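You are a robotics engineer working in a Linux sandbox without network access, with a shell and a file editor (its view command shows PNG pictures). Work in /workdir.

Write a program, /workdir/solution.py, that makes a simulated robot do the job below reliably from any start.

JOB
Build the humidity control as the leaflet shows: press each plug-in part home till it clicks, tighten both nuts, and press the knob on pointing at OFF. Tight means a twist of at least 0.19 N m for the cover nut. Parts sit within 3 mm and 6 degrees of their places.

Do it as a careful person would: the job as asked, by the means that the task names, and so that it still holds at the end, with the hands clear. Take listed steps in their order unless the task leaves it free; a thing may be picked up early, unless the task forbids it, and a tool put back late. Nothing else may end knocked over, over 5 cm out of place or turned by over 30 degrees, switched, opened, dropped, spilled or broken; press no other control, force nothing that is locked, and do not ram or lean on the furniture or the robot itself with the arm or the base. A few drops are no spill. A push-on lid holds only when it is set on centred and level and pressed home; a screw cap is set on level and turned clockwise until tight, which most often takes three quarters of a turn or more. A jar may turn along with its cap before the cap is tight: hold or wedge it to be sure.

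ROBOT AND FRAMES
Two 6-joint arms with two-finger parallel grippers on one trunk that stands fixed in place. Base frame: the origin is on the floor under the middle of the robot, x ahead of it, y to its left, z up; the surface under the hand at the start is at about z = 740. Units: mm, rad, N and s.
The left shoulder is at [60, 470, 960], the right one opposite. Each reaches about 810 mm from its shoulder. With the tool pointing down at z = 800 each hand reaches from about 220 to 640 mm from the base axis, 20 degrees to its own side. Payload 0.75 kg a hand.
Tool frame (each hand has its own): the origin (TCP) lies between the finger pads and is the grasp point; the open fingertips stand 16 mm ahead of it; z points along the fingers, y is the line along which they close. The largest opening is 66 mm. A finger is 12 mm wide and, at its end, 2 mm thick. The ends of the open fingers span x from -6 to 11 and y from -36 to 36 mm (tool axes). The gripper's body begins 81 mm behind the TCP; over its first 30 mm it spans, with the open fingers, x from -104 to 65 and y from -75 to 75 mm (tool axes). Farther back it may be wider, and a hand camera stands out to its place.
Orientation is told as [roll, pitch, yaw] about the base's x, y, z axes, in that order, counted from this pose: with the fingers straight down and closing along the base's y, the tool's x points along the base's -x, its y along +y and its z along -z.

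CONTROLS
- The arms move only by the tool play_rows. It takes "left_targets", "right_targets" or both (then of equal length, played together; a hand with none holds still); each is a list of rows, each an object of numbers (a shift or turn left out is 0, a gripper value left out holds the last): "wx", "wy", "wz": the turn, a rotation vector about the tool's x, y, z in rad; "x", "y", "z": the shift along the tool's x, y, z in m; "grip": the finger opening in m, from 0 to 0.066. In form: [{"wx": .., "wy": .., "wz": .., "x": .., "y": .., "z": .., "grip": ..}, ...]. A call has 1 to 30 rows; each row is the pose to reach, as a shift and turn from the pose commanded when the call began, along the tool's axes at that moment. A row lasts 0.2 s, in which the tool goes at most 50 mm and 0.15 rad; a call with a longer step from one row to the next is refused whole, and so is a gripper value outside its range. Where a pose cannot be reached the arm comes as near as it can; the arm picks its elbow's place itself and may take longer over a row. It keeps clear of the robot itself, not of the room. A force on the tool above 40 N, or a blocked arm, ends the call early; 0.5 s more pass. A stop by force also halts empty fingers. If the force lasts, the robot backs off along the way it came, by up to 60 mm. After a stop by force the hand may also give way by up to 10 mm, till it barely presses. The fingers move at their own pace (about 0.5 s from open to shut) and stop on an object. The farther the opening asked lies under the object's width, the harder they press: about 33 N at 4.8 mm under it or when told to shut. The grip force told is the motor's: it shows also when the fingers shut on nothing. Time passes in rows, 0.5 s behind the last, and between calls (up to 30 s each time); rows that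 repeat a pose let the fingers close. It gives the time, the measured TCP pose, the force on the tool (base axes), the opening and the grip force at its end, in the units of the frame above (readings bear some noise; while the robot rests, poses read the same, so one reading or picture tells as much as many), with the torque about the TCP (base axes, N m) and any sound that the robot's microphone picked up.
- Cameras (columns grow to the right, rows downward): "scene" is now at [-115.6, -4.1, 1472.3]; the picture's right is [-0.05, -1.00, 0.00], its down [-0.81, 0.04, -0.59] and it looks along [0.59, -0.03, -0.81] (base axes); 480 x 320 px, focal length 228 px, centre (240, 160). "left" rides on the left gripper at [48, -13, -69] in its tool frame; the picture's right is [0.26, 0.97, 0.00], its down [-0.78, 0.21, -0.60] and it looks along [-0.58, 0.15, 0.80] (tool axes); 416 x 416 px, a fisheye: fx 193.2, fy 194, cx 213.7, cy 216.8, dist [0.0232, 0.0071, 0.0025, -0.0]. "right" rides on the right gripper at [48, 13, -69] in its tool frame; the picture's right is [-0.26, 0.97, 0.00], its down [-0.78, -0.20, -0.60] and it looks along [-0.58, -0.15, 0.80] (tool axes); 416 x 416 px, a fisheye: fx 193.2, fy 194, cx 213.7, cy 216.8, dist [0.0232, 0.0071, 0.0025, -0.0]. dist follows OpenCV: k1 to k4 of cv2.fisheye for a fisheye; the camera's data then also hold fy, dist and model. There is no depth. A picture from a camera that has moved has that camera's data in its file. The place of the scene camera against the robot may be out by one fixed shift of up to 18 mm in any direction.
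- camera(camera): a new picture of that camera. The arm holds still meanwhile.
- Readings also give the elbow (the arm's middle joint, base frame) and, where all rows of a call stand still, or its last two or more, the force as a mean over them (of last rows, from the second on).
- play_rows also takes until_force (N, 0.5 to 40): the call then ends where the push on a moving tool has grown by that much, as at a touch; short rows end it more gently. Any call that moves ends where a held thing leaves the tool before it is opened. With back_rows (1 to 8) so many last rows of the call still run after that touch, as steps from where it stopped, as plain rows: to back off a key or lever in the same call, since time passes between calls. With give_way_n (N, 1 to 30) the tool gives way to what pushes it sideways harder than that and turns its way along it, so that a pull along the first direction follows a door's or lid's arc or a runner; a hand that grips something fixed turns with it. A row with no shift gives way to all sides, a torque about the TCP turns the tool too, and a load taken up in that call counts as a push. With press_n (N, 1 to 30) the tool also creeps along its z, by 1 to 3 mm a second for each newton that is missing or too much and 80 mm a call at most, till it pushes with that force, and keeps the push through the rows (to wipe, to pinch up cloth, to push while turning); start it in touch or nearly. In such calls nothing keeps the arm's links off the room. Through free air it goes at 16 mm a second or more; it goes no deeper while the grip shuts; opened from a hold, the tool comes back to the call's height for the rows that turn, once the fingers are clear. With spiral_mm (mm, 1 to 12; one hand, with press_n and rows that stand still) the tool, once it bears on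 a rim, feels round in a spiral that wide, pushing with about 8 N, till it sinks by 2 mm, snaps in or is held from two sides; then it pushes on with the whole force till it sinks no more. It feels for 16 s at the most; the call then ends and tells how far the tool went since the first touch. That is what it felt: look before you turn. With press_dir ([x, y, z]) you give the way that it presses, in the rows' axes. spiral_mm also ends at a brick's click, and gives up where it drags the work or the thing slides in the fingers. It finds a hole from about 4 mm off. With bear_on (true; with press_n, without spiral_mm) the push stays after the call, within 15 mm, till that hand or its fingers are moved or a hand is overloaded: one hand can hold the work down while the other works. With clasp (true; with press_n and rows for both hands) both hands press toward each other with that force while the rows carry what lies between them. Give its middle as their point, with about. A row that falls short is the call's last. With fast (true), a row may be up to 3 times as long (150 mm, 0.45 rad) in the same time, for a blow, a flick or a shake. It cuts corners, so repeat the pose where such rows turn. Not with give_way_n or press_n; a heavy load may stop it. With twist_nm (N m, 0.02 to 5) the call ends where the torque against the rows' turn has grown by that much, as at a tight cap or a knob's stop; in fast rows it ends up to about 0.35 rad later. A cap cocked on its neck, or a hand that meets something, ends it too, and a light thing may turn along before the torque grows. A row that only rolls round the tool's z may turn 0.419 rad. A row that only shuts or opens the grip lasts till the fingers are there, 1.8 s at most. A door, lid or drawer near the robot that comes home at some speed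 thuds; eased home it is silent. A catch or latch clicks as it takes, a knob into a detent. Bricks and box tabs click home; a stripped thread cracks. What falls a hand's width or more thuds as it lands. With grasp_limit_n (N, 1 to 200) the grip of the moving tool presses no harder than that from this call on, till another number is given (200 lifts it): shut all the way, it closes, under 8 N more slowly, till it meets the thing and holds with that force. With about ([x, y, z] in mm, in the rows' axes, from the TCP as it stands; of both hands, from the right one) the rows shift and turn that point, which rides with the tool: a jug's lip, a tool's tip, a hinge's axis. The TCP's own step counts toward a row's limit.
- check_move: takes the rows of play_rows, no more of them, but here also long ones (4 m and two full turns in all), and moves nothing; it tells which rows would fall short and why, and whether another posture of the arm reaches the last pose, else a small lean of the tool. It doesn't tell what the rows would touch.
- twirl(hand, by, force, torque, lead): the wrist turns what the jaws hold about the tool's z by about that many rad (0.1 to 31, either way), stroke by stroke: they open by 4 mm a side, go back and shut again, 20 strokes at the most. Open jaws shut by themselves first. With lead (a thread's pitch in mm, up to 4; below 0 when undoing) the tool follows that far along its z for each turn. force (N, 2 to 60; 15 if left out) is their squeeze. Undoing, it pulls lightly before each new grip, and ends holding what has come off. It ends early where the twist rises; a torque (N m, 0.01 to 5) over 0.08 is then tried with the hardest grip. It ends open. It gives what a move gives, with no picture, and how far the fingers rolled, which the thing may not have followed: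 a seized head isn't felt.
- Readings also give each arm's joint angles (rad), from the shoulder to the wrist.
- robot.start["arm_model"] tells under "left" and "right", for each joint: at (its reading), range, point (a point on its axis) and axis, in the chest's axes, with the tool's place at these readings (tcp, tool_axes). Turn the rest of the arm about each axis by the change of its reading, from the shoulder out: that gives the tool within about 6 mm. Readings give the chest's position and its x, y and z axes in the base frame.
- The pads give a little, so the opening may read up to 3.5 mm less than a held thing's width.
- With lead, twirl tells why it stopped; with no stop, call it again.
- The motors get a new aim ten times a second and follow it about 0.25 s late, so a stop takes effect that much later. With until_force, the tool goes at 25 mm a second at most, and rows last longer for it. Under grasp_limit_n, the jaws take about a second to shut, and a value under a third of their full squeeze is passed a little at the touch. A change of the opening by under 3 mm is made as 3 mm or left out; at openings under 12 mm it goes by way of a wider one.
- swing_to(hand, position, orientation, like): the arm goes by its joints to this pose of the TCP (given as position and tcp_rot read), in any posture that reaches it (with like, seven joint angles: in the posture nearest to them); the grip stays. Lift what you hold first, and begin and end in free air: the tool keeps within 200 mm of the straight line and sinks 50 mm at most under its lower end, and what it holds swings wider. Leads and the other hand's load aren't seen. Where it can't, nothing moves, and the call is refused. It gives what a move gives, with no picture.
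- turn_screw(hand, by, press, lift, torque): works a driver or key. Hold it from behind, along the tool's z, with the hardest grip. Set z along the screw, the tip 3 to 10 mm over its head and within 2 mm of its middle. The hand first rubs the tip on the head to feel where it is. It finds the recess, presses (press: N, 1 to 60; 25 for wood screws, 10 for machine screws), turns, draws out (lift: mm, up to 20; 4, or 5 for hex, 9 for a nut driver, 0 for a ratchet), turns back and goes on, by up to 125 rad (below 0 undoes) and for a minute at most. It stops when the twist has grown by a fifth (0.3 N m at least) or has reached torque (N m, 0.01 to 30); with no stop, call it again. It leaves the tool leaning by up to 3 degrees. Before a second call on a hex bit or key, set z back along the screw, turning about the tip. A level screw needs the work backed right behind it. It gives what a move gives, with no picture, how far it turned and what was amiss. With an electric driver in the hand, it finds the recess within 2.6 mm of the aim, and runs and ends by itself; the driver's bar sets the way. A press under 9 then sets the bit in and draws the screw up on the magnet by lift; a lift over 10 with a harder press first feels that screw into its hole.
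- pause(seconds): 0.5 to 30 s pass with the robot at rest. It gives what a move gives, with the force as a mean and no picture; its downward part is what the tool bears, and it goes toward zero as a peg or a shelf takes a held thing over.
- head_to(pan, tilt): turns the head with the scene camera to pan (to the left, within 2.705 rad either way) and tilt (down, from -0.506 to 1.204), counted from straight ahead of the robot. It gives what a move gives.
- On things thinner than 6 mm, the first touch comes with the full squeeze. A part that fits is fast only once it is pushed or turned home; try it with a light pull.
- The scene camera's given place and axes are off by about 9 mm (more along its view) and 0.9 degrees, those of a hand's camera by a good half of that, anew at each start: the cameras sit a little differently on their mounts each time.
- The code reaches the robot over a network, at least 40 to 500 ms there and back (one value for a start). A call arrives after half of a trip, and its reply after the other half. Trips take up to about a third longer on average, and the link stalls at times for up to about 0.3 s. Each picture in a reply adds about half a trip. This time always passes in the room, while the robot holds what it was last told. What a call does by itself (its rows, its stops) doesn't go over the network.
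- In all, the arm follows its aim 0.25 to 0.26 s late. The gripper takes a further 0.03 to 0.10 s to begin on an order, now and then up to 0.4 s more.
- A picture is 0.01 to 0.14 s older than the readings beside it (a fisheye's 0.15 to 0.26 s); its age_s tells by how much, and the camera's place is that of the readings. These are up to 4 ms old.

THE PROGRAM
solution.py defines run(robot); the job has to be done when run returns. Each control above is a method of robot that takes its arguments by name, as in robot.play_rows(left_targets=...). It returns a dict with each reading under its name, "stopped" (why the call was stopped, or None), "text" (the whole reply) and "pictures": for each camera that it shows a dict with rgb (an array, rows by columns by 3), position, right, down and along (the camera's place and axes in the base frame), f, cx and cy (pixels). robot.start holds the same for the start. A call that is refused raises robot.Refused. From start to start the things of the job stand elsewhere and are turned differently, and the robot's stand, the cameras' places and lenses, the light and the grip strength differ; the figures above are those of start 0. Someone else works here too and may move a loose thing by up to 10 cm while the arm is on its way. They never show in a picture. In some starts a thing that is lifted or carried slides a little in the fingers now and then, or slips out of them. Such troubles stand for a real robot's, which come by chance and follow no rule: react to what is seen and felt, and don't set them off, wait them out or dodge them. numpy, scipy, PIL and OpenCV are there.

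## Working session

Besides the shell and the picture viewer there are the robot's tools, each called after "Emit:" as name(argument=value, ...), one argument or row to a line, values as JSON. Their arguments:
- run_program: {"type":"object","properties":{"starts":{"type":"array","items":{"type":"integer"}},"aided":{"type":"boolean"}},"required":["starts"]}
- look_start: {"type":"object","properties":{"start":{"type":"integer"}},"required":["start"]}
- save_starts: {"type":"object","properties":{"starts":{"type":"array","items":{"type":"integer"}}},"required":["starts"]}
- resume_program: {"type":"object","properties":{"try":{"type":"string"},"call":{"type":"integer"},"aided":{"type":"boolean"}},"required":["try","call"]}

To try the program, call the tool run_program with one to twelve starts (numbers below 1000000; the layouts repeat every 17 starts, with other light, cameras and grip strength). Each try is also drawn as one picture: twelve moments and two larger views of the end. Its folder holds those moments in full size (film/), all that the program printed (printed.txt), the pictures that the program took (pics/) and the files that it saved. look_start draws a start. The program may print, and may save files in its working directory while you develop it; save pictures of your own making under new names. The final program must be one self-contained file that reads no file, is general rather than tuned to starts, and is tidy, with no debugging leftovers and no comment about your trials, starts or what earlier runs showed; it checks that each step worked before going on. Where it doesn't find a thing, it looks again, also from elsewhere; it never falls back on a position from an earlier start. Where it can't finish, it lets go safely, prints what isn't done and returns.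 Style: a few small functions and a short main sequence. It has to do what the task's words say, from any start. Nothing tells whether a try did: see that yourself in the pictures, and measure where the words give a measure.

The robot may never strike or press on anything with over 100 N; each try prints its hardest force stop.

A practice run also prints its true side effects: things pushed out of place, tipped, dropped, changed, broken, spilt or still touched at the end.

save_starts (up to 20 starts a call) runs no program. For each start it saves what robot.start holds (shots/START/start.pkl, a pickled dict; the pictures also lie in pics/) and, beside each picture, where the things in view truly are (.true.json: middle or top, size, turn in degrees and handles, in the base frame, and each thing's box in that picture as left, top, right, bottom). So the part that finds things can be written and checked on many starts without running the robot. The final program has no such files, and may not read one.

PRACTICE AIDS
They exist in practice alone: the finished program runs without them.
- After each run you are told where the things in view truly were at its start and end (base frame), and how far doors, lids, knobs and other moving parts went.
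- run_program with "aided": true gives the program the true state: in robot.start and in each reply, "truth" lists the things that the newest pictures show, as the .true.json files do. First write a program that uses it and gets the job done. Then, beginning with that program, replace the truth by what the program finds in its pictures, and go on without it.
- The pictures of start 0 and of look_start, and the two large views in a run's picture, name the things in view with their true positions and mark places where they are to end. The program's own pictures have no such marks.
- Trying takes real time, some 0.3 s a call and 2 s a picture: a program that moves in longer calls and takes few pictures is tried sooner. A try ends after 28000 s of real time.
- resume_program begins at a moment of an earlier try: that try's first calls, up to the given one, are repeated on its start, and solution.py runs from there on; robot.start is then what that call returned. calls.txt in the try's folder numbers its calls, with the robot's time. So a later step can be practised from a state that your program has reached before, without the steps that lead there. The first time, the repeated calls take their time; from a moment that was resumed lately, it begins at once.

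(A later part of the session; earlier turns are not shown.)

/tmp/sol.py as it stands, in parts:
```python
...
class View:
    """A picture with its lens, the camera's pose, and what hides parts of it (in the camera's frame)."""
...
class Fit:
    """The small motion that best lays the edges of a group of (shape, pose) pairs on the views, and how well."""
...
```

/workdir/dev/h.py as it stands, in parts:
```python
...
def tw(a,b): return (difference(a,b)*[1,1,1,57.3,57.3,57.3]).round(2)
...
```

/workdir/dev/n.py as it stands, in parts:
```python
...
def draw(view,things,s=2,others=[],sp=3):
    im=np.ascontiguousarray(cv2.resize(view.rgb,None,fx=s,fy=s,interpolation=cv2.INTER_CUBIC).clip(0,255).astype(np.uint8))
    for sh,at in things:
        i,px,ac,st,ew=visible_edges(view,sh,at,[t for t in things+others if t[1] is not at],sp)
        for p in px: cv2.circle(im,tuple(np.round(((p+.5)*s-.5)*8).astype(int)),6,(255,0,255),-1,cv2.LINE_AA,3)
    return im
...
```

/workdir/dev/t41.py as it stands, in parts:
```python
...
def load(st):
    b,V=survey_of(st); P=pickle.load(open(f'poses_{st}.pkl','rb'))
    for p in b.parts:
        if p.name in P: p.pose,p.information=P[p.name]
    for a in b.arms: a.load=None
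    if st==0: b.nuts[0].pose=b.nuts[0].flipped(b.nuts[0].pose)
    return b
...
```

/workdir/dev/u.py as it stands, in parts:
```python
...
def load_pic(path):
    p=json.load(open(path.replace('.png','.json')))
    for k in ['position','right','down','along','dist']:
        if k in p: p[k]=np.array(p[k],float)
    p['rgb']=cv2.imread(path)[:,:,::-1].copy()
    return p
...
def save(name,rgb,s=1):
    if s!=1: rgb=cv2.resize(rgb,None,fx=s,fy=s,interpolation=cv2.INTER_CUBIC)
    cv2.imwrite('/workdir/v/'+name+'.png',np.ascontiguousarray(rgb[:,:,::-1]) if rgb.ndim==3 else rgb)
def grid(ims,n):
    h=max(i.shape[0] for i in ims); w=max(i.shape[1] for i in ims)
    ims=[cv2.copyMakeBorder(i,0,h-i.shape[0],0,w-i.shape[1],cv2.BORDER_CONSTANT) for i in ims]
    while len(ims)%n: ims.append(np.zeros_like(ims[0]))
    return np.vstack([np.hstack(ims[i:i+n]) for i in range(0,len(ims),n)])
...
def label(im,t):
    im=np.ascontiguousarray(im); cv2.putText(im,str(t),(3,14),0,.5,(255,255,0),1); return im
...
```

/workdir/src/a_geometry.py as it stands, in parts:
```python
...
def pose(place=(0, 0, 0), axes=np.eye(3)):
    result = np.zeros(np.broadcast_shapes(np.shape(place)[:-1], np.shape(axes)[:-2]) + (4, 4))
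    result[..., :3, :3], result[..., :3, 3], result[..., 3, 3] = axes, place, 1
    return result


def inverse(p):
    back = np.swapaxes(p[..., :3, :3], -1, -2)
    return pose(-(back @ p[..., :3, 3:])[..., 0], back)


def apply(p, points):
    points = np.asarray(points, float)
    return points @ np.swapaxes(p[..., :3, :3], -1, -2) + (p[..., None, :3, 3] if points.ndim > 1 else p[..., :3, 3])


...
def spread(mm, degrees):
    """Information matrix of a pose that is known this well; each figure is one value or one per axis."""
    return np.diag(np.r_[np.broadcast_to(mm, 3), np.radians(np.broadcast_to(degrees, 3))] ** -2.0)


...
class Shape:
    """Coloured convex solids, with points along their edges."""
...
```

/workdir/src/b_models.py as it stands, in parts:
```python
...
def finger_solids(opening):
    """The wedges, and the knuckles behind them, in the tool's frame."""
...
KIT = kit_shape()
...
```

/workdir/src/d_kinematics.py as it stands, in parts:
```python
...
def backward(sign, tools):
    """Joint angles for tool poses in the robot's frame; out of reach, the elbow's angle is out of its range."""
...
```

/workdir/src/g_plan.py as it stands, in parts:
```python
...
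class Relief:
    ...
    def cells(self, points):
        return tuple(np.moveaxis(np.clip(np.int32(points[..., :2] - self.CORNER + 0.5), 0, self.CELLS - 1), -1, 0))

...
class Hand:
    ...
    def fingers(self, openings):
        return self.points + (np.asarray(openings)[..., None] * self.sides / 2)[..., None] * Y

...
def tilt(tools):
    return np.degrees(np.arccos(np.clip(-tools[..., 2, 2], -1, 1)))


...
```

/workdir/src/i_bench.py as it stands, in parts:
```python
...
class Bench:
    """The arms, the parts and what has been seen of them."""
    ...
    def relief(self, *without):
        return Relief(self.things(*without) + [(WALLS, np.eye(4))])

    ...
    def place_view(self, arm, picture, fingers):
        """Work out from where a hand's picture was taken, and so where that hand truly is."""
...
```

View /workdir/v/a.png

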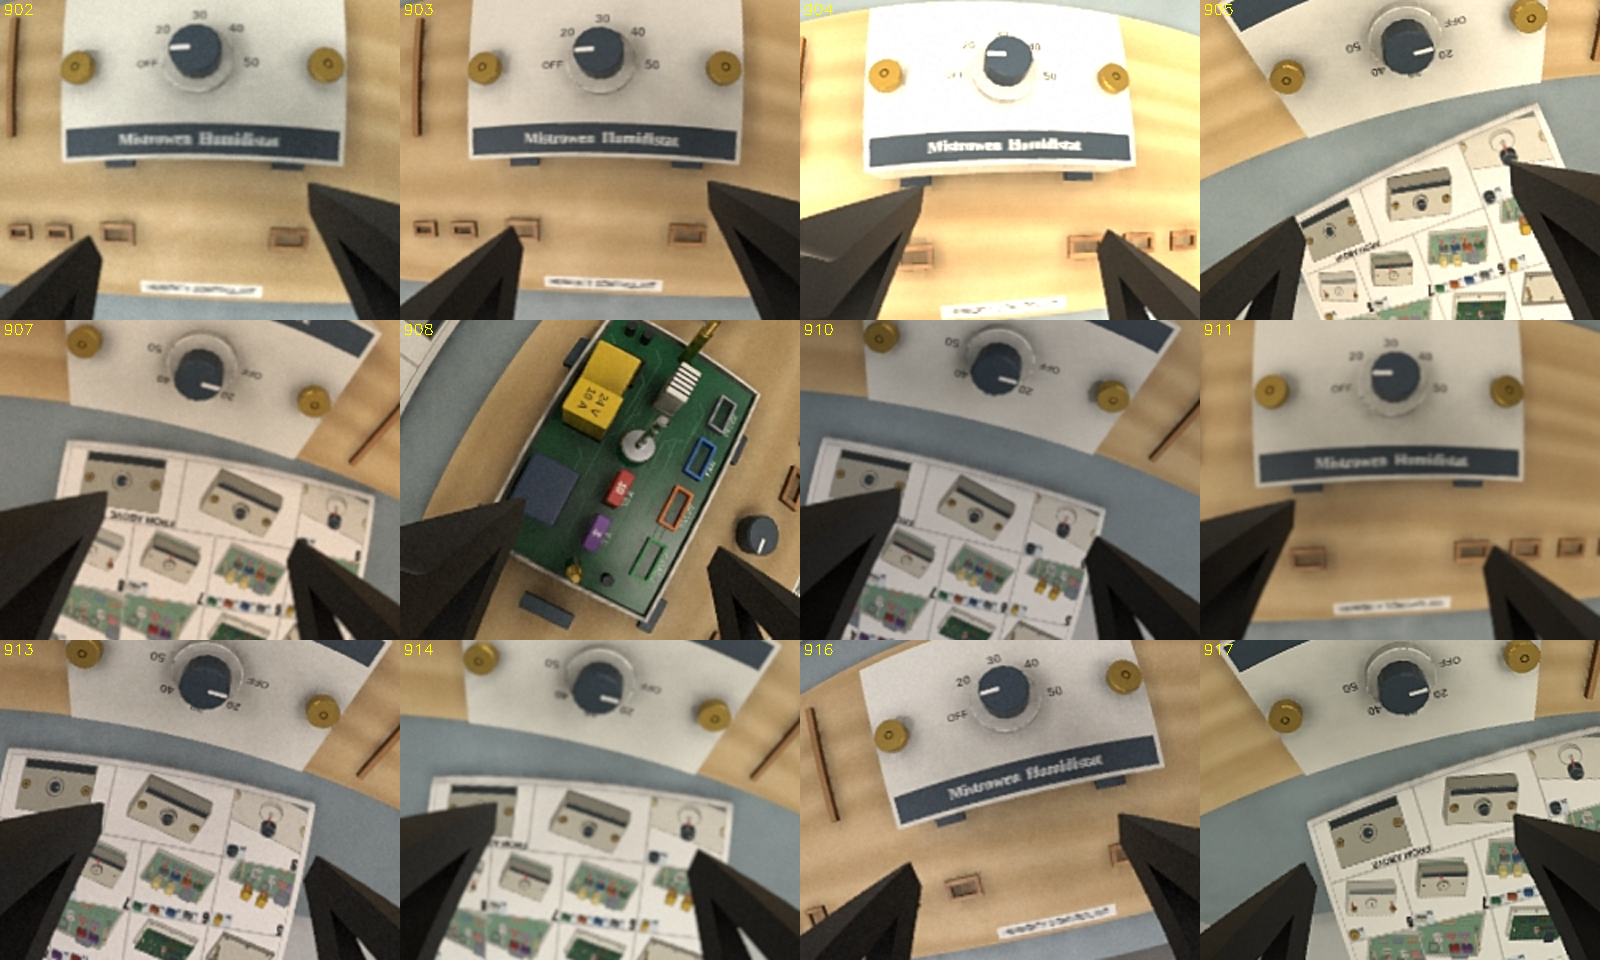

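```bash
cd /workdir; sed -n 95,174p src/c_vision.py; sed -n 50,108p src/b_models.py
```

```text
    left, middle, right = slope[:, :-2], slope[:, 1:-1], slope[:, 2:]
    peaks = np.where((middle > left) & (middle >= right) & view.shows(line[:, 2:-2], 2), np.maximum(middle, 0), 0)
    places = offsets[2:-2] + 0.25 * (right - left) / np.maximum(2 * middle - left - right, 1e-6)
    best = np.argsort(-peaks, 1)[:, :3 + int(reach) // 8]
    peaks = np.take_along_axis(peaks, best, 1)
    clear = peaks ** 2 / (peaks ** 2 + 3.0 ** 2 + 0.25 * peaks[:, :1] ** 2) * 1.25
    return np.where(peaks > 0, np.take_along_axis(places, best, 1), 0), clear


def edge_evidence(views, group, others, pivot, reach, spacing):
    """For the edge points of all views: their motion (px) per twist of the group, offsets and clearness."""
    found = []
    for view, (shape, at) in itertools.product(views, group):
        rest = others + [member for member in group if member[1] is not at]
        index, pixels, across, step, either_way = visible_edges(view, shape, at, rest, spacing)
        if len(index):
            points = apply(at, shape.points[index])
            slide = np.stack([np.sum((view.project(points + 0.01 * axis) - pixels) * across, 1) / 0.01
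                              for axis in (X, Y, Z)], 1)
            found.append((np.c_[slide, np.cross(points - pivot, slide)],
                          *edge_offsets(view, pixels, across, step, either_way, reach)))
    return [np.vstack(column) for column in zip(*found)]


def agreement(offsets, clear, moved, width):
    return clear * np.exp(-0.5 * ((offsets - moved[..., None]) / width) ** 2)


def best_guess(motion, offsets, clear, prior, drift, width):
    """The twist, of many drawn from the prior, under which most edge points fall on colour steps."""
    draws = np.random.default_rng(0).standard_normal((600, 6)) @ np.linalg.cholesky(np.linalg.inv(prior)).T
    draws[0] = drift
    some = slice(None, None, 1 + len(motion) // 400)
    votes = agreement(offsets[some], clear[some], (draws - drift) @ motion[some].T, width).max(2).sum(1)
    return draws[votes.argmax()] - drift


class Fit:
    """The small motion that best lays the edges of a group of (shape, pose) pairs on the views, and how well."""

    def __init__(self, views, group, others, prior, reach, pivot, spacing=2.5):
        self.motion, self.score, self.count, self.information = np.eye(4), 0.0, 0, np.zeros((6, 6))
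        drift = np.zeros(6)
        for r in [r for r in (reach, reach / 2, reach / 4, reach / 8) if r > 3.5] + [3, 2]:
            moved = [(shape, self.motion @ at) for shape, at in group]
            evidence = edge_evidence(views, moved, others, pivot + drift[:3], round(r), spacing)
            if not evidence:
                break
            twist = best_guess(*evidence, prior, drift, r / 5) if r == reach and r > 7 else np.zeros(6)
            twist = self._settle(*evidence, prior, drift, twist, np.geomspace(r / 2.5, max(r / 8, 0.6), 10))
            self.motion = twisted(self.motion, twist, pivot + drift[:3])
            drift = drift + twist
        self.pose = self.motion @ group[0][1]

    def _settle(self, motion, offsets, clear, prior, drift, twist, widths):
        for width in widths:
            moved = motion @ twist
            match = agreement(offsets, clear, moved, width)
            share = match / (match.sum(1, keepdims=True) + 0.3)
            trust = 1 / (max(width, 0.6) ** 2 * (1 + len(motion) / 150))
            self.information = trust * (motion.T * share.sum(1)) @ motion
            pull = trust * motion.T @ np.sum(share * (offsets - moved[:, None]), 1)
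            twist = twist + np.linalg.solve(self.information + prior, pull - prior @ (drift + twist))
        self.score, self.count = agreement(offsets, clear, motion @ twist, 0.8).max(1).mean(), len(motion)
        return twist


def locate(view, group, others, prior, reach, tries=1):
    """Set the view's camera to where the group's edges say it is."""
    expected, fits = view.camera, []
    draws = np.random.default_rng(1).multivariate_normal(np.zeros(6), np.linalg.inv(prior), tries)
    for draw in draws * (np.arange(tries) > 0)[:, None]:
        view.camera = twisted(expected, draw)
        fit = Fit([view], group, others, prior, reach, view.camera[:3, 3])
        fits.append((fit, inverse(fit.motion) @ view.camera))
        if fit.score > 0.6:
            break
    fit, camera = max(fits, key=lambda pair: pair[0].score)
    view.camera = camera if fit.score > 0.45 else expected
    return fit
    solids = [block(0, 0, 120, 190, (0, 1.5), BOARD_GREEN), block(37, 52, 29, 35, (1.5, 29), NAVY),
              disc(0, 0, 11, (1.5, 19.5), STEEL), disc(0, 0, 3, (19.5, 70), STEEL)]
    for _, size, colour, (x, y) in PLUG_INS:
        solids += frame(x, y, size[0] - 3.5, size[1] - 3.5, 2.4, (1.5, 9.2), BLACK if size == RELAY else colour)
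    solids += [disc(0, y, 4.8, (1.5, 1.55), SLOT) for y in STUDS]
    return Shape(solids + [disc(x, y, 4, (1.5, 12.3), BLACK) for x, y in ((-24, 84), (32, -83.5), (45, -83.5))])


def plug_in_shape(size, colour):
    depth, width, height = size
    foot_colour = {FUSE: STEEL, RELAY: BLACK}.get(size, colour)
    foot = np.vstack([block(0, 0, depth - 4 - 2 * cut, width - 4 - 2 * cut, (1 - cut, FOOT), colour)[0]
                      for cut in (0, 1)])
    solids = [block(0, 0, depth - 0.35, width - 0.35, (FOOT + 0.2, height - 0.15), colour), (foot, foot_colour)]
    if size == PLUG:
        solids += [block(0, y, depth - 0.3, 4.5, (10.3, 14.8), SLOT) for y in (-8, 0, 8)]
    if size == SENSOR:
        solids += [block(0, y, depth - 0.3, 1.6, (18, height - 0.1), SLOT) for y in (-8, -4, 0, 4, 8)]
    return Shape(solids, 0.5)


def cover_shape():
    top = (COVER_TOP, COVER_TOP + 0.05)
    return Shape([block(0, 0, 138, 208, (0, COVER_TOP), WHITE), disc(0, 0, 24.3, (COVER_TOP, 63.2), WHITE, 24),
                  disc(0, 0, 4.1, (63, 63.25), BLACK, 12), block(-55, 0, 22, 200, top, NAVY)]
                 + [disc(0, y, 3.6, top, BLACK, 12) for y in STUDS])


def nut_shape():
    return Shape([disc(0, 0, 12.35, (3, 12.7), BRASS, 24), disc(0, 0, 7.3, (0, 3), BRASS),
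                  disc(0, 0, 3.2, (-0.05, 12.75), BLACK, 12)], 0.5)


def knob_shape():
    return Shape([disc(0, 0, 15.6, (0, KNOB_HEIGHT), SLATE, 24),
                  box((-1.4, 1.4), (3, 15.2), (KNOB_HEIGHT, KNOB_HEIGHT + 0.6), WHITE)], 0.5)


def finger_solids(opening):
    """The wedges, and the knuckles behind them, in the tool's frame."""
    tip = [(x, y, FINGERTIP) for x in (-1.3, 8.7) for y in (0, 1.3)]
    wedge = np.array(tip + [(18.2, 5, -35), (18.4, 23.2, -35), (-26, 7, -55), (-26, 23, -55)])
    roll = disc(15.4, -48.5, 9.7, (5.3, 29.7), BLACK)[0][:, [0, 2, 1]]
    foot = box((-22, 16.2), (5.9, 29), (-85, -52), BLACK)[0]
    return [[((points + Y * opening / 2) * (1, side, 1), BLACK) for points in group for side in (-1, 1)]
            for group in ([wedge], [roll, foot])]


def palm_solids(camera):
    """The rail, the motor, the wrist and the two camera housings, in the tool's frame."""
    return [box((-32, 22), (-76, 76), (-108, -81), BLACK), disc(0, 0, 48, (-225, -108), BLACK),
            box((-106, -30), (-24, 24), (-145, -92), BLACK),
            box((20, 67), (camera[1] - 18, camera[1] + 18), (-104, -62), BLACK)]


TABLE = Shape([block(100, 0, 1000, 1600, (-40, TABLE_TOP), TABLE_GREY)], 500)
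KIT = kit_shape()
WALLS = Shape([box((LEAFLET_FROM - 3, 500), (-250, 250), (TABLE_TOP, WALL_HEIGHT), WHITE),
               box((-500, -345), (-700, 700), (TABLE_TOP, WALL_HEIGHT), BLACK)], 500)
```

Emit:
save_starts(
  starts=[908],
)

```text
shots/908: start.pkl, pics/000_scene.true.json, pics/000_right.true.json, pics/000_left.true.json
```

```bash
cd /workdir; cat > dev/x40.py <<'EOF'
"offline: rebuild the calibration from a try's pictures; where is the case in each picture"
import sys; sys.path.insert(0,'/workdir/dev')
from h import *
class Refused(Exception): pass
class Fake:
    Refused=Refused
    def swing_to(s,**k): raise Refused('offline')
def pics_of(run): return sorted([f for f in glob.glob(f'/workdir/runs/{run}/pics/*.png') if not f.split('/')[-1].startswith('000')],key=lambda f:int(f.split('/')[-1].split('_')[0]))
def set_arm(b,f,opening=25):
    pic=load_pic(f); arm=b.arms['right' in f.split('/')[-1]]
    arm.joints=backward(arm.sign,View(pic).camera@inverse(arm.seat)); arm.opening=opening; return arm,pic
def rebuilt(run,st):
    r=Fake(); r.start=pickle.load(open(f'/workdir/shots/{st}/start.pkl','rb')); b=Bench(r); fs=pics_of(run)
    for k,f in enumerate(fs[:14]):
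        arm,pic=set_arm(b,f,(66,40,66,20)[k%7%4]); b.place_view(arm,pic,k%7<4)
    return b,fs[14:]
if __name__=='__main__':
    b,fs=rebuilt('071_start908',908)
    for p in [b.pcb]+b.plug_ins[:4]: p.pose,p.fitted=p.seat,True
    asm=[(p.shape,p.pose) for p in [b.case,b.pcb]+b.plug_ins[:4]]; ims=[]
    for f in fs:
        n=int(f.split('/')[-1].split('_')[0])
        if not 375<n<490: continue
        arm,pic=set_arm(b,f); v=View(pic); v.camera=arm.model.tool(arm.joints)@arm.model.mount
        w,k=finger_solids(22); v.riders=[(Shape(w+k,50),inverse(arm.model.mount))]
        best=None
        for dy,dz in itertools.product((0,-8,-16),(0,5)):
            g=[(s,pose((0,dy,dz))@a) for s,a in asm]
            ft=Fit([v],g,[(KIT,np.eye(4))],spread(6,2),20,np.array([45.,0,20]))
            if best is None or ft.score>best.score: best=ft
        tool=arm.model.tool(arm.joints); rel=b.relief()
        pts=apply(tool,np.vstack([arm.hand.fingers(22),arm.hand.palm])); gap=[int((pts[:,2:]>rel.layers[rel.cells(pts)]).all(0).sum())]
        print(n,'tool',tool[:3,3].round(1),'tilt',tilt(tool).round(),'cam',v.camera[:3,3].round(),'fit',round(best.score,2),best.count,tw(best.pose,asm[0][1]).round(1),'free layers',gap)
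        if 395<n<460: ims.append(label(draw(v,asm+[(KIT,np.eye(4))],1,sp=3),str(n)))
    save('a',grid(ims,4))
EOF
python dev/x40.py
```

```text
378 tool [-115.2   28.6   57.1] tilt 10.0 cam [-95.  -7. 138.] fit 0.72 1004 [-1.  -1.8 -0.3  0.1  0.2  0.3] free layers [6]
383 tool [-113.9   -2.1   63.6] tilt 30.0 cam [-103.    4.  153.] fit 0.63 880 [-0.8 -0.3  0.8  0.1 -1.   0.4] free layers [6]
395 tool [-113.8   -1.5   66.3] tilt 30.0 cam [-104.    4.  156.] fit 0.68 895 [-0.6  0.5  2.2  0.3 -0.9  0.6] free layers [6]
399 tool [ 60.8 -53.4  85.1] tilt 61.0 cam [-28. -41.  77.] fit 0.52 1086 [-1.5  0.4  0.7  0.2 -0.5  0.8] free layers [6]
410 tool [ 59.9 -51.9  67.7] tilt 59.0 cam [-30. -41.  64.] fit 0.51 1278 [-1.8  0.6  1.7  0.3 -0.3  0.7] free layers [4]
424 tool [ 58.7 -50.9  69.1] tilt 60.0 cam [-31. -41.  63.] fit 0.47 1453 [ 0.9  0.5  9.2 -3.6 -3.   0.2] free layers [5]
429 tool [ 55.1 -52.3  81. ] tilt 59.0 cam [-34. -42.  77.] fit 0.27 1327 [-3.6  1.1 14.3 -1.3 -1.8  1.4] free layers [5]
435 tool [ 37.2 -51.9 101.6] tilt 53.0 cam [-53. -45. 106.] fit 0.24 1521 [-5.3 -1.7 18.3 -2.3 -3.2 -1. ] free layers [6]
440 tool [ -99.9 -349.8   64.3] tilt 35.0 cam [-111. -433.   97.] fit 0.42 95 [ 2.9 -1.8 -1.2 -0.   0.4 -2.4] free layers [6]
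444 tool [ -99.4 -345.    53.8] tilt 29.0 cam [-110. -425.   94.] fit 0.43 107 [ -0.9 -16.3   1.6  -1.    0.5  -2.3] free layers [6]
451 tool [ -98.9 -347.    78.9] tilt 29.0 cam [-108. -427.  120.] fit 0.58 86 [ 2.9 -3.3 -1.1 -2.2 -1.2 -2.9] free layers [6]
456 tool [ -98.6 -352.7   67.7] tilt 45.0 cam [ -88. -370.  156.] fit 0.5 140 [ -4.8 -12.6   3.1   2.9   0.3  -1. ] free layers [6]
467 tool [-103.  -352.9   65.2] tilt 44.0 cam [ -93. -370.  153.] fit 0.52 90 [-2.9 -4.3  0.   1.6  0.1 -1.1] free layers [6]
472 tool [ 60.  -46.3  90.3] tilt 46.0 cam [ 42. -59. 178.] fit 0.63 898 [ -4.7 -27.1   5.1  -1.7   1.3  -3. ] free layers [6]
476 tool [ 65.1 -45.5  89.1] tilt 47.0 cam [ 44. -60. 176.] fit 0.63 849 [ -3.6 -27.7   4.8  -1.6   1.6  -2.8] free layers [6]
482 tool [ 67.9 -43.4  88.2] tilt 50.0 cam [ 43. -58. 174.] fit 0.63 777 [ -4.9 -28.2   5.3  -1.2   0.7  -2.8] free layers [6]
487 tool [ 68.7 -42.5  87.9] tilt 52.0 cam [ 41. -57. 172.] fit 0.61 764 [ -5.1 -28.    5.8  -1.1   1.   -2.8] free layers [6]
```

View /workdir/v/a.png

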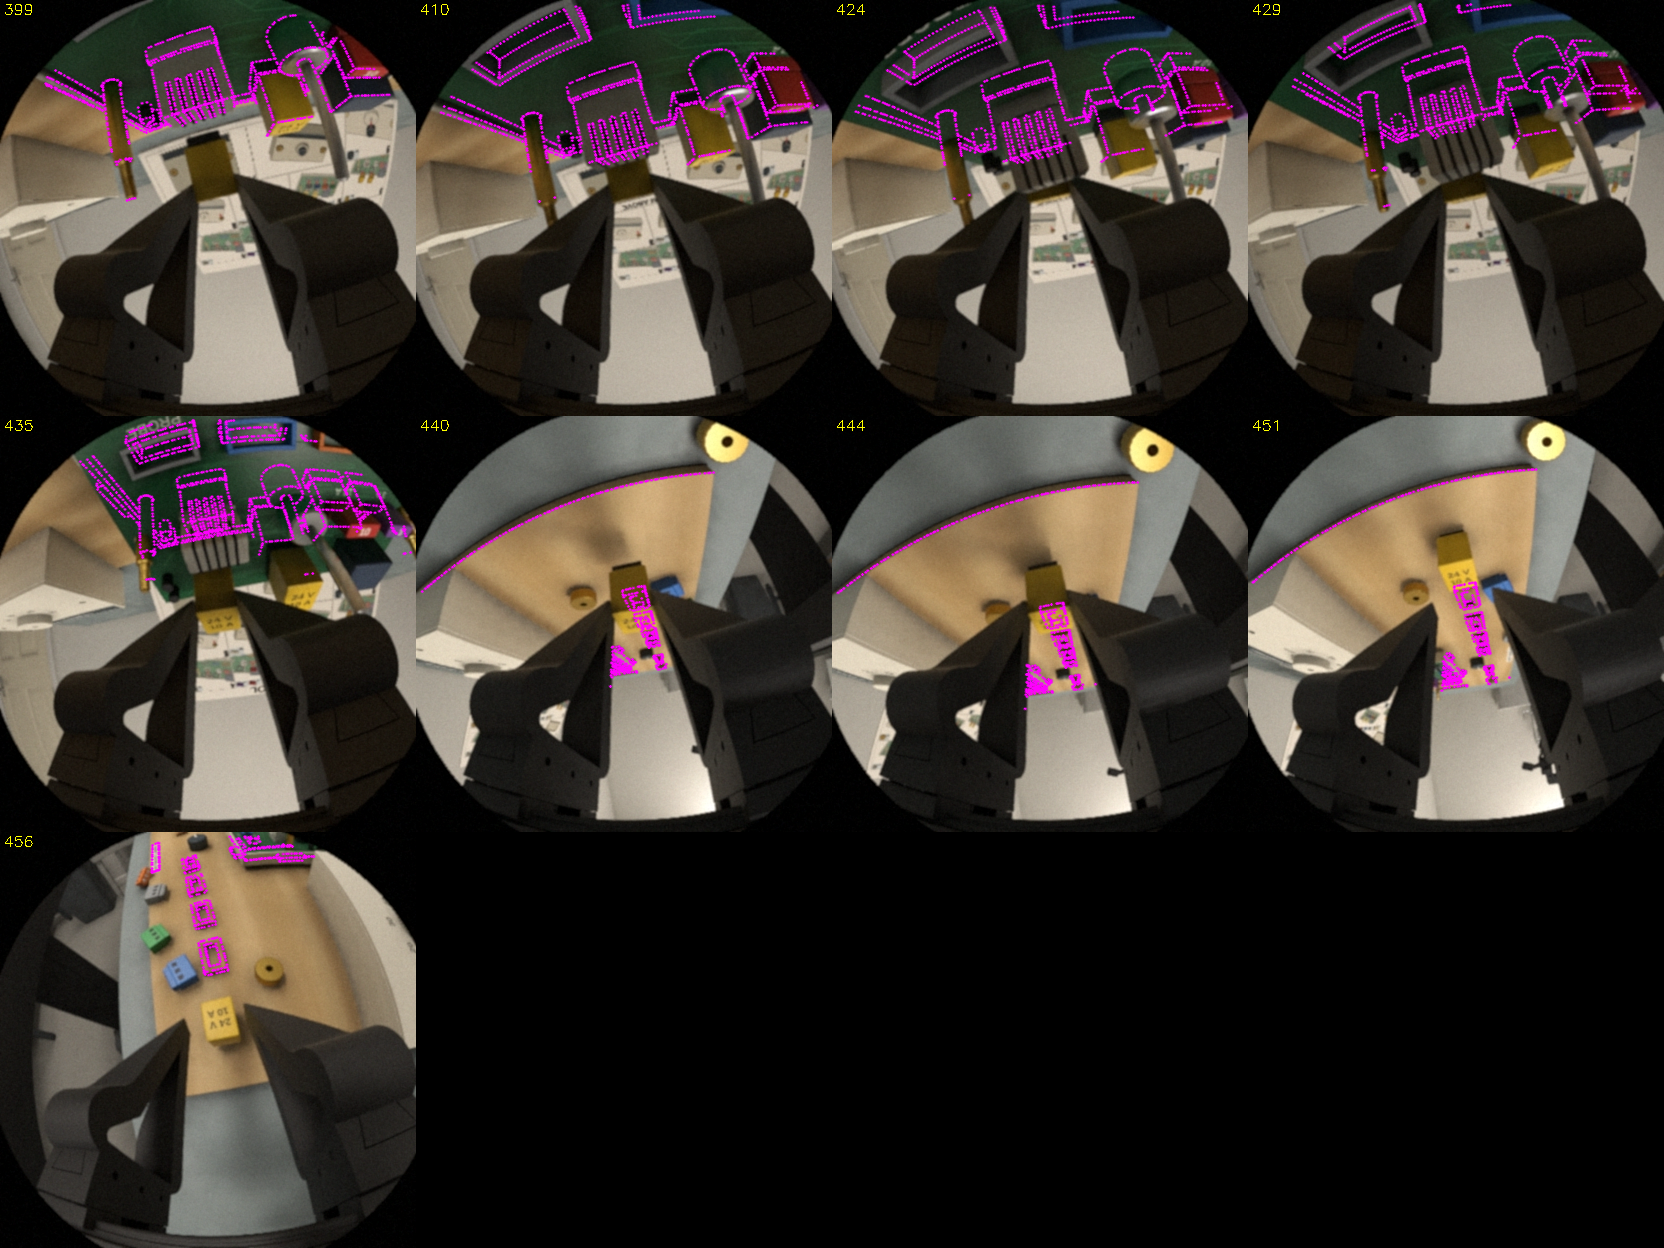

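```bash
cd /workdir; python - <<'EOF'
import glob
L=[l.split() for l in open('runs/071_start908/calls.txt')]
fs=sorted([f.split('/')[-1][:-4] for f in glob.glob('runs/071_start908/pics/*.png') if '/000_' not in f],key=lambda f:int(f.split('_')[0]))
cams=[l for l in L if l[-1]=='camera']; print(len(cams),len(fs)); m={c[0]:f for c,f in zip(cams,fs)}
prev=0
for l in L:
    if l[0].isdigit():
        if 350<int(l[0])<392: print(l[0],round(float(l[1])-prev,1),l[-1],m.get(l[0],''))
        prev=float(l[1])
EOF
ls runs | grep -c .; ls runs/*/log.txt | wc -l; ls runs/0[4-6]*/log.txt | cut -d/ -f2 | cut -d_ -f1 | sort | uniq -c | tr '\n' ' '; grep -n -B14 -A14 "push 3[0-9]" runs/064_start7*/log.txt | grep -v match | cut -c1-190 | head -70
```

```text
132 132
351 0.1 camera 395_right
352 3.5 play_rows 
353 5.7 play_rows 
354 1.2 play_rows 
355 0.1 camera 399_right
356 5.4 play_rows 
357 0.8 play_rows 
358 0.8 play_rows 
359 0.9 play_rows 
360 0.8 play_rows 
361 0.8 play_rows 
362 1.0 play_rows 
363 0.9 play_rows 
364 0.9 play_rows 
365 0.1 camera 410_right
366 5.8 play_rows 
367 2.2 play_rows 
368 1.7 play_rows 
369 1.8 play_rows 
370 2.1 play_rows 
371 1.8 play_rows 
372 2.0 play_rows 
373 3.7 play_rows 
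374 1.6 play_rows 
375 1.3 play_rows 
376 1.3 play_rows 
377 0.8 play_rows 
378 0.8 play_rows 
379 0.1 camera 424_right
380 5.9 swing_to 
381 1.4 play_rows 
382 1.4 play_rows 
383 0.1 camera 429_right
384 10.1 play_rows 
385 1.3 play_rows 
386 0.8 swing_to 
387 1.4 play_rows 
388 1.5 play_rows 
389 0.1 camera 435_right
390 10.0 play_rows 
391 6.7 play_rows 
219
140
      1 040       1 041       2 043       3 044       3 045      12 046      12 048       1 051       1 052       1 053       1 055       3 056       4 057       6 060       1 061       1 062       1 063      12 064       1 065       1 066       1 068       1 069 runs/064_start720/log.txt-428- #611 push 3 [1. 1. 8.] went [ 0.1  0.  -0.1  0.  -0.  -0. ] at [  2.9 -61.1  19.5] j4 [-0. -0.]
runs/064_start720/log.txt-429- #612 push 9 [ 1.  2. 11.] went [-0.  -0.2 -0.   0.  -0.1  0.4] at [  2.9 -61.3  19.5] j4 [-0.01  0.01]
runs/064_start720/log.txt-430- #613 push 18 [-1.  1. 20.] went [-0.  -0.  -0.1 -0.1 -0.3  0.8] at [  2.9 -61.3  19.4] j4 [-0.01  0.01]
runs/064_start720/log.txt-431- #614 push 0 [4. 4. 1.] went [-0.2  0.1  0.2  0.2  0.2 -0.1] at [  2.6 -61.1  19.7] j4 [-0.01 -0.  ]
runs/064_start720/log.txt-432- #615 push 0 [ 5.  5. -0.] went [-0.1 -0.1 -0.  -0.   0.   0. ] at [  2.5 -61.2  19.7] j4 [-0. -0.]
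runs/064_start720/log.txt-433- #619 settled in 3 [-0.4  0.1 -1.1 -0.   0.1 -0.2]
runs/064_start720/log.txt-435- #620 hold [0.79 0.81] True [ 0.   0.3 -0.  -0.6 -0.1 -0.3] drift [ 0.4  0.2 -0.4]
runs/064_start720/log.txt-436- #624 settled in 4 [-0.2  0.5 -0.8  0.2 -0.2 -0.1]
runs/064_start720/log.txt-437- #625 push 3 [-1. -1.  2.] went [-0.7 -1.1 -4.3 -0.3  0.1  0.3] at [  0.  -61.5  18.5] j4 [-0.  0.]
runs/064_start720/log.txt-438- #626 push 3 [-4. -3.  5.] went [-0.  -0.1 -0.7 -0.1 -0.1  0. ] at [  0.  -61.7  17.8] j4 [-0. -0.]
runs/064_start720/log.txt-439- #627 push 9 [-2. -2. 13.] went [ 0.1 -0.1 -0.1 -0.   0.  -0. ] at [  0.1 -61.8  17.7] j4 [-0.01  0.01]
runs/064_start720/log.txt-440- #628 push 16 [-3. -1. 19.] went [-0.  -0.  -0.1 -0.   0.   0. ] at [  0.1 -61.8  17.7] j4 [-0.01  0.01]
runs/064_start720/log.txt-441- #629 push 25 [ 2.  2. 26.] went [ 0.5 -2.1 -2.3 -0.2  0.4 -0.1] at [  0.3 -64.   15.3] j4 [-0.02  0.01]
runs/064_start720/log.txt:442: #630 push 35 [ 4.  4. 37.] went [ 0.2 -0.1 -0.3 -0.  -0.1 -0.1] at [  0.6 -64.1  15. ] j4 [-0.02  0.03]
runs/064_start720/log.txt-443- #631 push 0 [ 0.  0. -0.] went [-0.2  0.4  0.7  0.1 -0.   0.2] at [  0.4 -63.7  15.7] j4 [-0. -0.]
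runs/064_start720/log.txt-444- #632 push 0 [ 1.  1. -0.] went [ 0.1 -0.1  0.1  0.  -0.  -0. ] at [  0.5 -63.7  15.8] j4 [-0. -0.]
runs/064_start720/log.txt-445- #636 settled in 3 [ 1.2 -0.   0.9  0.4 -0.4 -0. ]
runs/064_start720/log.txt-447- #637 hold [0.76 0.74] True [ 1.6 -0.2  0.3  0.4  5.5  0.3] drift [-0.  -0.2 -0.6]
runs/064_start720/log.txt-448- #641 settled in 4 [-1.   0.6 -0.1  0.3 -0.1  0.2]
runs/064_start720/log.txt-449- #642 push 3 [-3. -3.  3.] went [-0.1 -1.2 -4.2 -0.2 -0.1  0. ] at [  1.4 -59.3  19.4] j4 [-0.    0.01]
runs/064_start720/log.txt-450- #643 push 3 [2. 2. 9.] went [ 0.3  0.1 -0.2  0.1 -0.1 -0. ] at [  1.8 -59.2  19.3] j4 [-0.  0.]
runs/064_start720/log.txt-451- #644 push 9 [-3. -2. 13.] went [ 0.  -0.   0.  -0.  -0.1  0.2] at [  1.8 -59.2  19.3] j4 [-0.01  0.01]
runs/064_start720/log.txt-452- #645 push 16 [-1.  1. 18.] went [-0.2 -0.1 -0.2 -0.1 -0.   0.3] at [  1.6 -59.4  19.1] j4 [-0.01  0.01]
runs/064_start720/log.txt-453- #646 push 26 [ 1.  2. 29.] went [-0.3 -0.  -0.4 -0.1 -0.3  1. ] at [  1.3 -59.5  18.7] j4 [-0.01  0.02]
runs/064_start720/log.txt:454: #647 push 32 [ 0.  2. 33.] went [-0.4  0.3 -0.6 -0.1 -0.3  0.9] at [  1.1 -59.3  18.1] j4 [-0.02  0.02]
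runs/064_start720/log.txt-455- #648 push 0 [-1.  0.  0.] went [ 0.3 -0.3  0.5  0.   0.   0.2] at [  1.3 -59.5  18.6] j4 [-0.   -0.01]
runs/064_start720/log.txt-456- #649 push 0 [ 0.  1. -1.] went [ 0.3 -0.2 -0.1  0.   0.  -0.1] at [  1.6 -59.7  18.5] j4 [-0. -0.]
runs/064_start720/log.txt-457- #653 settled in 3 [ 1.2 -1.1 -0.4 -0.2 -0.1  0. ]
runs/064_start720/log.txt-459- #654 hold [0.83 0.85] True [-2.4 -0.4 -0.2  0.6 -5.3 -1. ] drift [-0.6 -1.  -0.3]
runs/064_start720/log.txt-460- #658 settled in 4 [ 0.5 -1.  -0.4  0.3  0.3 -0.2]
runs/064_start720/log.txt-461- #659 push 3 [-2. -2.  4.] went [ 0.8 -1.2 -4.4 -0.4 -0.3  0.3] at [  3.6 -63.5  19. ] j4 [-0. -0.]
runs/064_start720/log.txt-462- #660 push 3 [-0. -0.  5.] went [ 0.1 -0.  -0.   0.1 -0.   0.3] at [  3.7 -63.5  19. ] j4 [-0.01 -0.  ]
runs/064_start720/log.txt-463- #661 push 9 [-3. -2. 13.] went [-0.  -0.  -0.2 -0.  -0.   0.3] at [  3.6 -63.6  18.8] j4 [-0.01  0.01]
runs/064_start720/log.txt-464- #662 push 16 [ 2.  2. 19.] went [-0.  -0.1 -0.1 -0.  -0.1  0.3] at [  3.7 -63.7  18.7] j4 [-0.01  0.01]
runs/064_start720/log.txt-465- #663 push 25 [-1.  0. 27.] went [-0.  -0.2 -0.1 -0.1 -0.1  0.5] at [  3.7 -64.   18.6] j4 [-0.02  0.02]
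runs/064_start720/log.txt:466: #664 push 33 [ 1.  1. 35.] went [-0.4  0.3 -0.3 -0.1 -0.2  0.7] at [  3.3 -63.7  18.3] j4 [-0.02  0.02]
runs/064_start720/log.txt-467- #665 push 0 [-1. -0.  1.] went [-0.4  0.5  0.7  0.   0.   0. ] at [  2.9 -63.3  18.9] j4 [-0.   -0.01]
runs/064_start720/log.txt-468- #666 push 0 [ 1.  1. -1.] went [ 0.1 -0.1  0.1  0.  -0.  -0. ] at [  3.1 -63.3  19. ] j4 [-0. -0.]
runs/064_start720/log.txt-469- #669 settled in 2 [ 0.1 -0.  -0.9  0.4  0.1 -0.3]
runs/064_start720/log.txt-471- #670 hold [0.85 0.78] True [ 0.3  0.2 -0.4 -0.6 -0.3  0. ] drift [ 0.5 -0.5 -0.4]
runs/064_start720/log.txt-472- #674 settled in 4 [ 0.6 -0.  -0.5  0.3 -0.2 -0.3]
runs/064_start720/log.txt-473- #675 push 3 [ 0. -0.  2.] went [-0.2 -1.2 -4.2 -0.5 -0.1  0.5] at [  1.6 -60.6  18.9] j4 [0. 0.]
runs/064_start720/log.txt-474- #676 push 3 [-1. -1.  6.] went [ 0.  -0.  -0.1 -0.  -0.   0. ] at [  1.6 -60.6  18.8] j4 [-0. -0.]
runs/064_start720/log.txt-475- #677 push 9 [ 1.  1. 13.] went [ 0.  -0.1 -0.1 -0.  -0.2  0.2] at [  1.7 -60.7  18.8] j4 [-0.01  0.01]
runs/064_start720/log.txt-476- #678 push 16 [ 3.  3. 20.] went [-0.1 -0.1 -0.2 -0.  -0.3  0.6] at [  1.7 -60.8  18.6] j4 [-0.01  0.01]
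runs/064_start720/log.txt-477- #679 push 24 [ 2.  2. 27.] went [-0.2 -0.1 -0.2 -0.1 -0.2  0.6] at [  1.6 -60.9  18.4] j4 [-0.02  0.02]
runs/064_start720/log.txt:478: #680 push 32 [ 0.  2. 33.] went [-0.5 -0.1 -0.2 -0.1 -0.2  0.9] at [  1.2 -61.1  18.2] j4 [-0.02  0.02]
runs/064_start720/log.txt-479- #681 push 0 [-3. -2. -1.] went [-1.5 -1.7 -4.8 -0.4  0.3  0.2] at [ -0.6 -63.   13.4] j4 [-0. -0.]
runs/064_start720/log.txt-480- #682 push 0 [4. 3. 0.] went [ 0.4  0.4  0.   0.3 -0.2  0.1] at [ -0.  -62.5  13.4] j4 [-0.01  0.  ]
runs/064_start720/log.txt-481-grey plug: the grey plug did not go in
runs/064_start720/log.txt-483- #687 hold [0.7 0.7] True [ 1.  -0.1 -0.7  0.2  4.1  0.2] drift [ 0.3 -0.3 -1.2]
runs/064_start720/log.txt-484-#687 PLAN grey plug right held tilts 22.0 19.0 pinch [-1. -4. 17.] [-1.   0.   0.1] cam up 0.3 o 21 sl 0.33 True
runs/064_start720/log.txt-486- #691 hold [0.64 0.71] True [-0.  -0.   0.4 -0.3  0.4  0.4] drift [ 0.8 -0.3  1.8]
runs/064_start720/log.txt-487- #692 settled in 1 [ 1.1  0.5 -0.2  0.3 -0.3 -0.2]
runs/064_start720/log.txt-488- #693 settled in 1 [ 0.2 -0.3 -2.2  0.1 -0.2 -0. ]
runs/064_start720/log.txt-489- #694 settled in 1 [-0.2 -0.1  0.1 -0.  -0.1  0. ]
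runs/064_start720/log.txt-491- #695 hold [0.69 0.75] True [ 0.3  0.2  0.1 -0.   0.6 -0.1] drift [ 0.3 -0.2 -0.1]
runs/064_start720/log.txt-492- #699 settled in 4 [-0.7  0.2 -1.3  0.1 -0.2  0. ]
runs/064_start720/log.txt-493- #700 push 3 [1. 0. 4.] went [ 0.9 -1.2 -4.6 -0.2 -0.2  0.1] at [  2.5 -61.1  17.8] j4 [0.   0.01]
runs/064_start720/log.txt-494- #701 push 3 [-1. -1.  7.] went [ 0.3  0.3  0.   0.1 -0.1 -0. ] at [  2.8 -60.8  17.8] j4 [-0.  0.]
runs/064_start720/log.txt-495- #702 push 9 [ 1.  1. 13.] went [-0.   0.  -0.1 -0.1 -0.1  0. ] at [  2.8 -60.8  17.7] j4 [-0.    0.01]
runs/064_start720/log.txt-496- #703 push 16 [-3. -2. 19.] went [ 0.  -0.  -0.1 -0.1 -0.2  0.4] at [  2.9 -60.8  17.6] j4 [-0.01  0.01]
runs/064_start720/log.txt-497- #704 push 25 [-3. -2. 28.] went [-0.2 -0.1 -0.1 -0.2 -0.1  0.5] at [  2.7 -61.   17.5] j4 [-0.01  0.01]
runs/064_start720/log.txt:498: #705 push 32 [ 2.  2. 33.] went [-0.2  0.4 -0.2 -0.  -0.2  0.3] at [  2.6 -60.6  17.2] j4 [-0.02  0.02]
runs/064_start720/log.txt-499- #706 push 0 [-4. -4.  0.] went [-0.4  0.5  0.6 -0.2  0.1  0.2] at [  2.2 -60.2  17.7] j4 [ 0.   -0.01]
runs/064_start720/log.txt-500- #707 push 0 [-3. -3. -0.] went [ 0.2 -0.   0.2  0.  -0.  -0. ] at [  2.4 -60.2  17.9] j4 [-0. -0.]
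runs/064_start720/log.txt-501- #711 settled in 3 [ 1.   0.3  1.4  0.3 -0.2 -0.1]
runs/064_start720/log.txt-503- #712 hold [0.84 0.77] True [ 0.  -0.4 -0.4  0.3 -0.9 -0.7] drift [ 0.3 -0.3  0. ]
runs/064_start720/log.txt-504- #716 settled in 4 [ 0.2 -0.6 -1.8 -0.2  0.1  0. ]
runs/064_start720/log.txt-505- #717 push 3 [-2. -2.  4.] went [-1.  -0.8 -3.9 -0.1  0.2  0. ] at [  1.  -61.6  18. ] j4 [-0.  0.]
```

```bash
cd /workdir; cat > dev/x41.py <<'EOF'
import json
def show(r,tag):
    print(tag,r['text'][:900].replace('\n',' | '))
    t=r.get('truth'); t=t['things'] if isinstance(t,dict) else t or []
    for x in t:
        if any(k in x['name'] for k in('relay','circuit','case','sensor')): print('   ',{k:v for k,v in x.items() if k not in('box','size','handles')})
def run(robot):
    show(robot.start,'start')
    show(robot.camera(camera='scene'),'scene'); show(robot.camera(camera='right'),'right')
    show(robot.play_rows(right_targets=[dict(grip=.03)]*3),'open'); show(robot.camera(camera='scene'),'scene'); show(robot.camera(camera='right'),'right')
EOF
printf "import sys; sys.path.insert(0,'/workdir/dev')\nfrom x41 import run\n" > solution.py
```

```text
(no output)
```

Emit:
resume_program(
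  try="071_start908",
  call=373,
  aided=true,
)

```text
start 908: the program ran to its end; ended at 650 s after 5 calls; force stops 0; side effects: none; picture: runs/073_start908/film.png
truly, at the start (base frame, mm): circuit board middle [590.0, 295.0, 796.0], turned -90.0 degrees; control cover middle [620.0, -240.0, 783.0], turned 86.0 degrees; plug-in relay middle [370.0, 448.0, 757.0], turned 80.0 degrees; plug-in relay middle [496.0, 368.0, 763.0], turned -71.0 degrees; purple fuse middle [416.0, 157.0, 756.0], turned 99.0 degrees; red fuse middle [522.0, 441.0, 744.0], turned 157.0 degrees; humidity sensor middle [455.0, 86.0, 759.0], turned 158.0 degrees; green terminal plug middle [372.0, -176.0, 758.0], turned -66.0 degrees; orange terminal plug middle [352.0, -25.0, 754.0], turned 54.0 degrees; blue terminal plug middle [393.0, -231.0, 758.0], turned 107.0 degrees; grey terminal plug middle [374.0, -93.0, 758.0], turned -102.0 degrees; cover nut middle [470.0, -250.0, 758.0], turned 91.0 degrees; cover nut middle [355.0, -358.0, 747.0], turned -90.0 degrees; control knob middle [446.0, 20.0, 762.0], turned -85.0 degrees; control kit board middle [520.0, 40.0, 750.0], turned -90.0 degrees; control case middle [565.0, 40.0, 787.0], turned -90.0 degrees
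truly, at the end (base frame, mm): circuit board middle [565.0, 41.0, 800.0], turned -90.0 degrees; control cover middle [620.0, -240.0, 783.0], turned 86.0 degrees; plug-in relay middle [600.0, -11.0, 787.0], turned 90.0 degrees; plug-in relay middle [600.0, 36.0, 786.0], turned 90.0 degrees; purple fuse middle [562.0, 101.0, 780.0], turned 90.0 degrees; red fuse middle [562.0, 71.0, 780.0], turned 91.0 degrees; humidity sensor middle [561.0, -8.0, 784.0], turned 90.0 degrees; green terminal plug middle [372.0, -176.0, 758.0], turned -66.0 degrees; orange terminal plug middle [351.0, -25.0, 754.0], turned 55.0 degrees; blue terminal plug middle [393.0, -231.0, 758.0], turned 107.0 degrees; grey terminal plug middle [374.0, -93.0, 758.0], turned -102.0 degrees; cover nut middle [470.0, -250.0, 758.0], turned 91.0 degrees; cover nut middle [355.0, -358.0, 747.0], turned -90.0 degrees; control knob middle [446.0, 20.0, 762.0], turned -85.0 degrees; control case middle [565.0, 41.0, 787.0], turned -90.0 degrees; control kit board middle [520.0, 40.0, 750.0], turned -90.0 degrees
.03] | left_opening: 30.8 | left_gripper_force: 0.1 | left_joint angles: [0.009, -0.567, 0.0, 2.253, -0.003, 1.452, 0.012] | left_elbow: [-51.1, 471.0, 1245.0] | right_position: [575.6, -6.0, 809.7] | right_tcp_rot: [0.047, -1.049, -0.012] | right_contact_force: [-3.0, -4.8, 1.3] | right_mean force: [-3.89, -5.52, 1.56] | right_wrist_torque: [0.1, 0.07, 0.06] | right_opening: 29.8 | right_gripper_force: 0.1 | right_joint angles: [0.927, 1.138, 0.0, 0.853, -1.237, 0.789, 1.689] | right_elbow: [238.0, -231.9, 1032.1] | right joints allow a turn about the tool's z of: [1.222, -4.712] | chest position: [0.0, -0.2, 960.0] | chest axes: [[1.0, 0.0, 0.0], [0.0, 1.0, 0.0], [0.0, 0.0, 1.0]] | head pan, tilt: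 [0.054, 1.007]
    {'name': 'circuit board', 'centre': [565.0, 41.0, 800.0], 'yaw': -90.0, 'tilt': 0, 'foot_top_z': [764.0, 836.0]}
    {'name': 'plug-in relay', 'centre': [600.0, -11.0, 787.0], 'yaw': 90.0, 'tilt': 3, 'foot_top_z': [769.0, 805.0]}
    {'name': 'plug-in relay', 'centre': [600.0, 36.0, 786.0], 'yaw': 90.0, 'tilt': 1, 'foot_top_z': [768.0, 803.0]}
    {'name': 'humidity sensor', 'centre': [561.0, -8.0, 784.0], 'yaw': 90.0, 'tilt': 0, 'foot_top_z': [768.0, 800.0]}
    {'name': 'control case', 'centre': [565.0, 41.0, 787.0], 'yaw': -90.0, 'tilt': 0, 'foot_top_z': [752.0, 823.0]}
scene taken
    {'name': 'circuit board', 'centre': [565.0, 41.0, 800.0], 'yaw': -90.0, 'tilt': 0, 'foot_top_z': [764.0, 836.0]}
    {'name': 'plug-in relay', 'centre': [600.0, -11.0, 787.0], 'yaw': 90.0, 'tilt': 3, 'foot_top_z': [769.0, 805.0]}
    {'name': 'plug-in relay', 'centre': [600.0, 36.0, 786.0], 'yaw': 90.0, 'tilt': 1, 'foot_top_z': [768.0, 803.0]}
    {'name': 'humidity sensor', 'centre': [561.0, -8.0, 784.0], 'yaw': 90.0, 'tilt': 0, 'foot_top_z': [768.0, 800.0]}
    {'name': 'control case', 'centre': [565.0, 41.0, 787.0], 'yaw': -90.0, 'tilt': 0, 'foot_top_z': [752.0, 823.0]}
right taken
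    {'name': 'circuit board', 'centre': [565.0, 41.0, 800.0], 'yaw': -90.0, 'tilt': 0, 'foot_top_z': [764.0, 836.0]}
    {'name': 'plug-in relay', 'centre': [600.0, -11.0, 787.0], 'yaw': 90.0, 'tilt': 3, 'foot_top_z': [769.0, 805.0]}
    {'name': 'plug-in relay', 'centre': [600.0, 36.0, 786.0], 'yaw': 90.0, 'tilt': 1, 'foot_top_z': [768.0, 803.0]}
    {'name': 'humidity sensor', 'centre': [561.0, -8.0, 784.0], 'yaw': 90.0, 'tilt': 0, 'foot_top_z': [768.0, 800.0]}
    {'name': 'control case', 'centre': [565.0, 41.0, 787.0], 'yaw': -90.0, 'tilt': 0, 'foot_top_z': [752.0, 823.0]}
```

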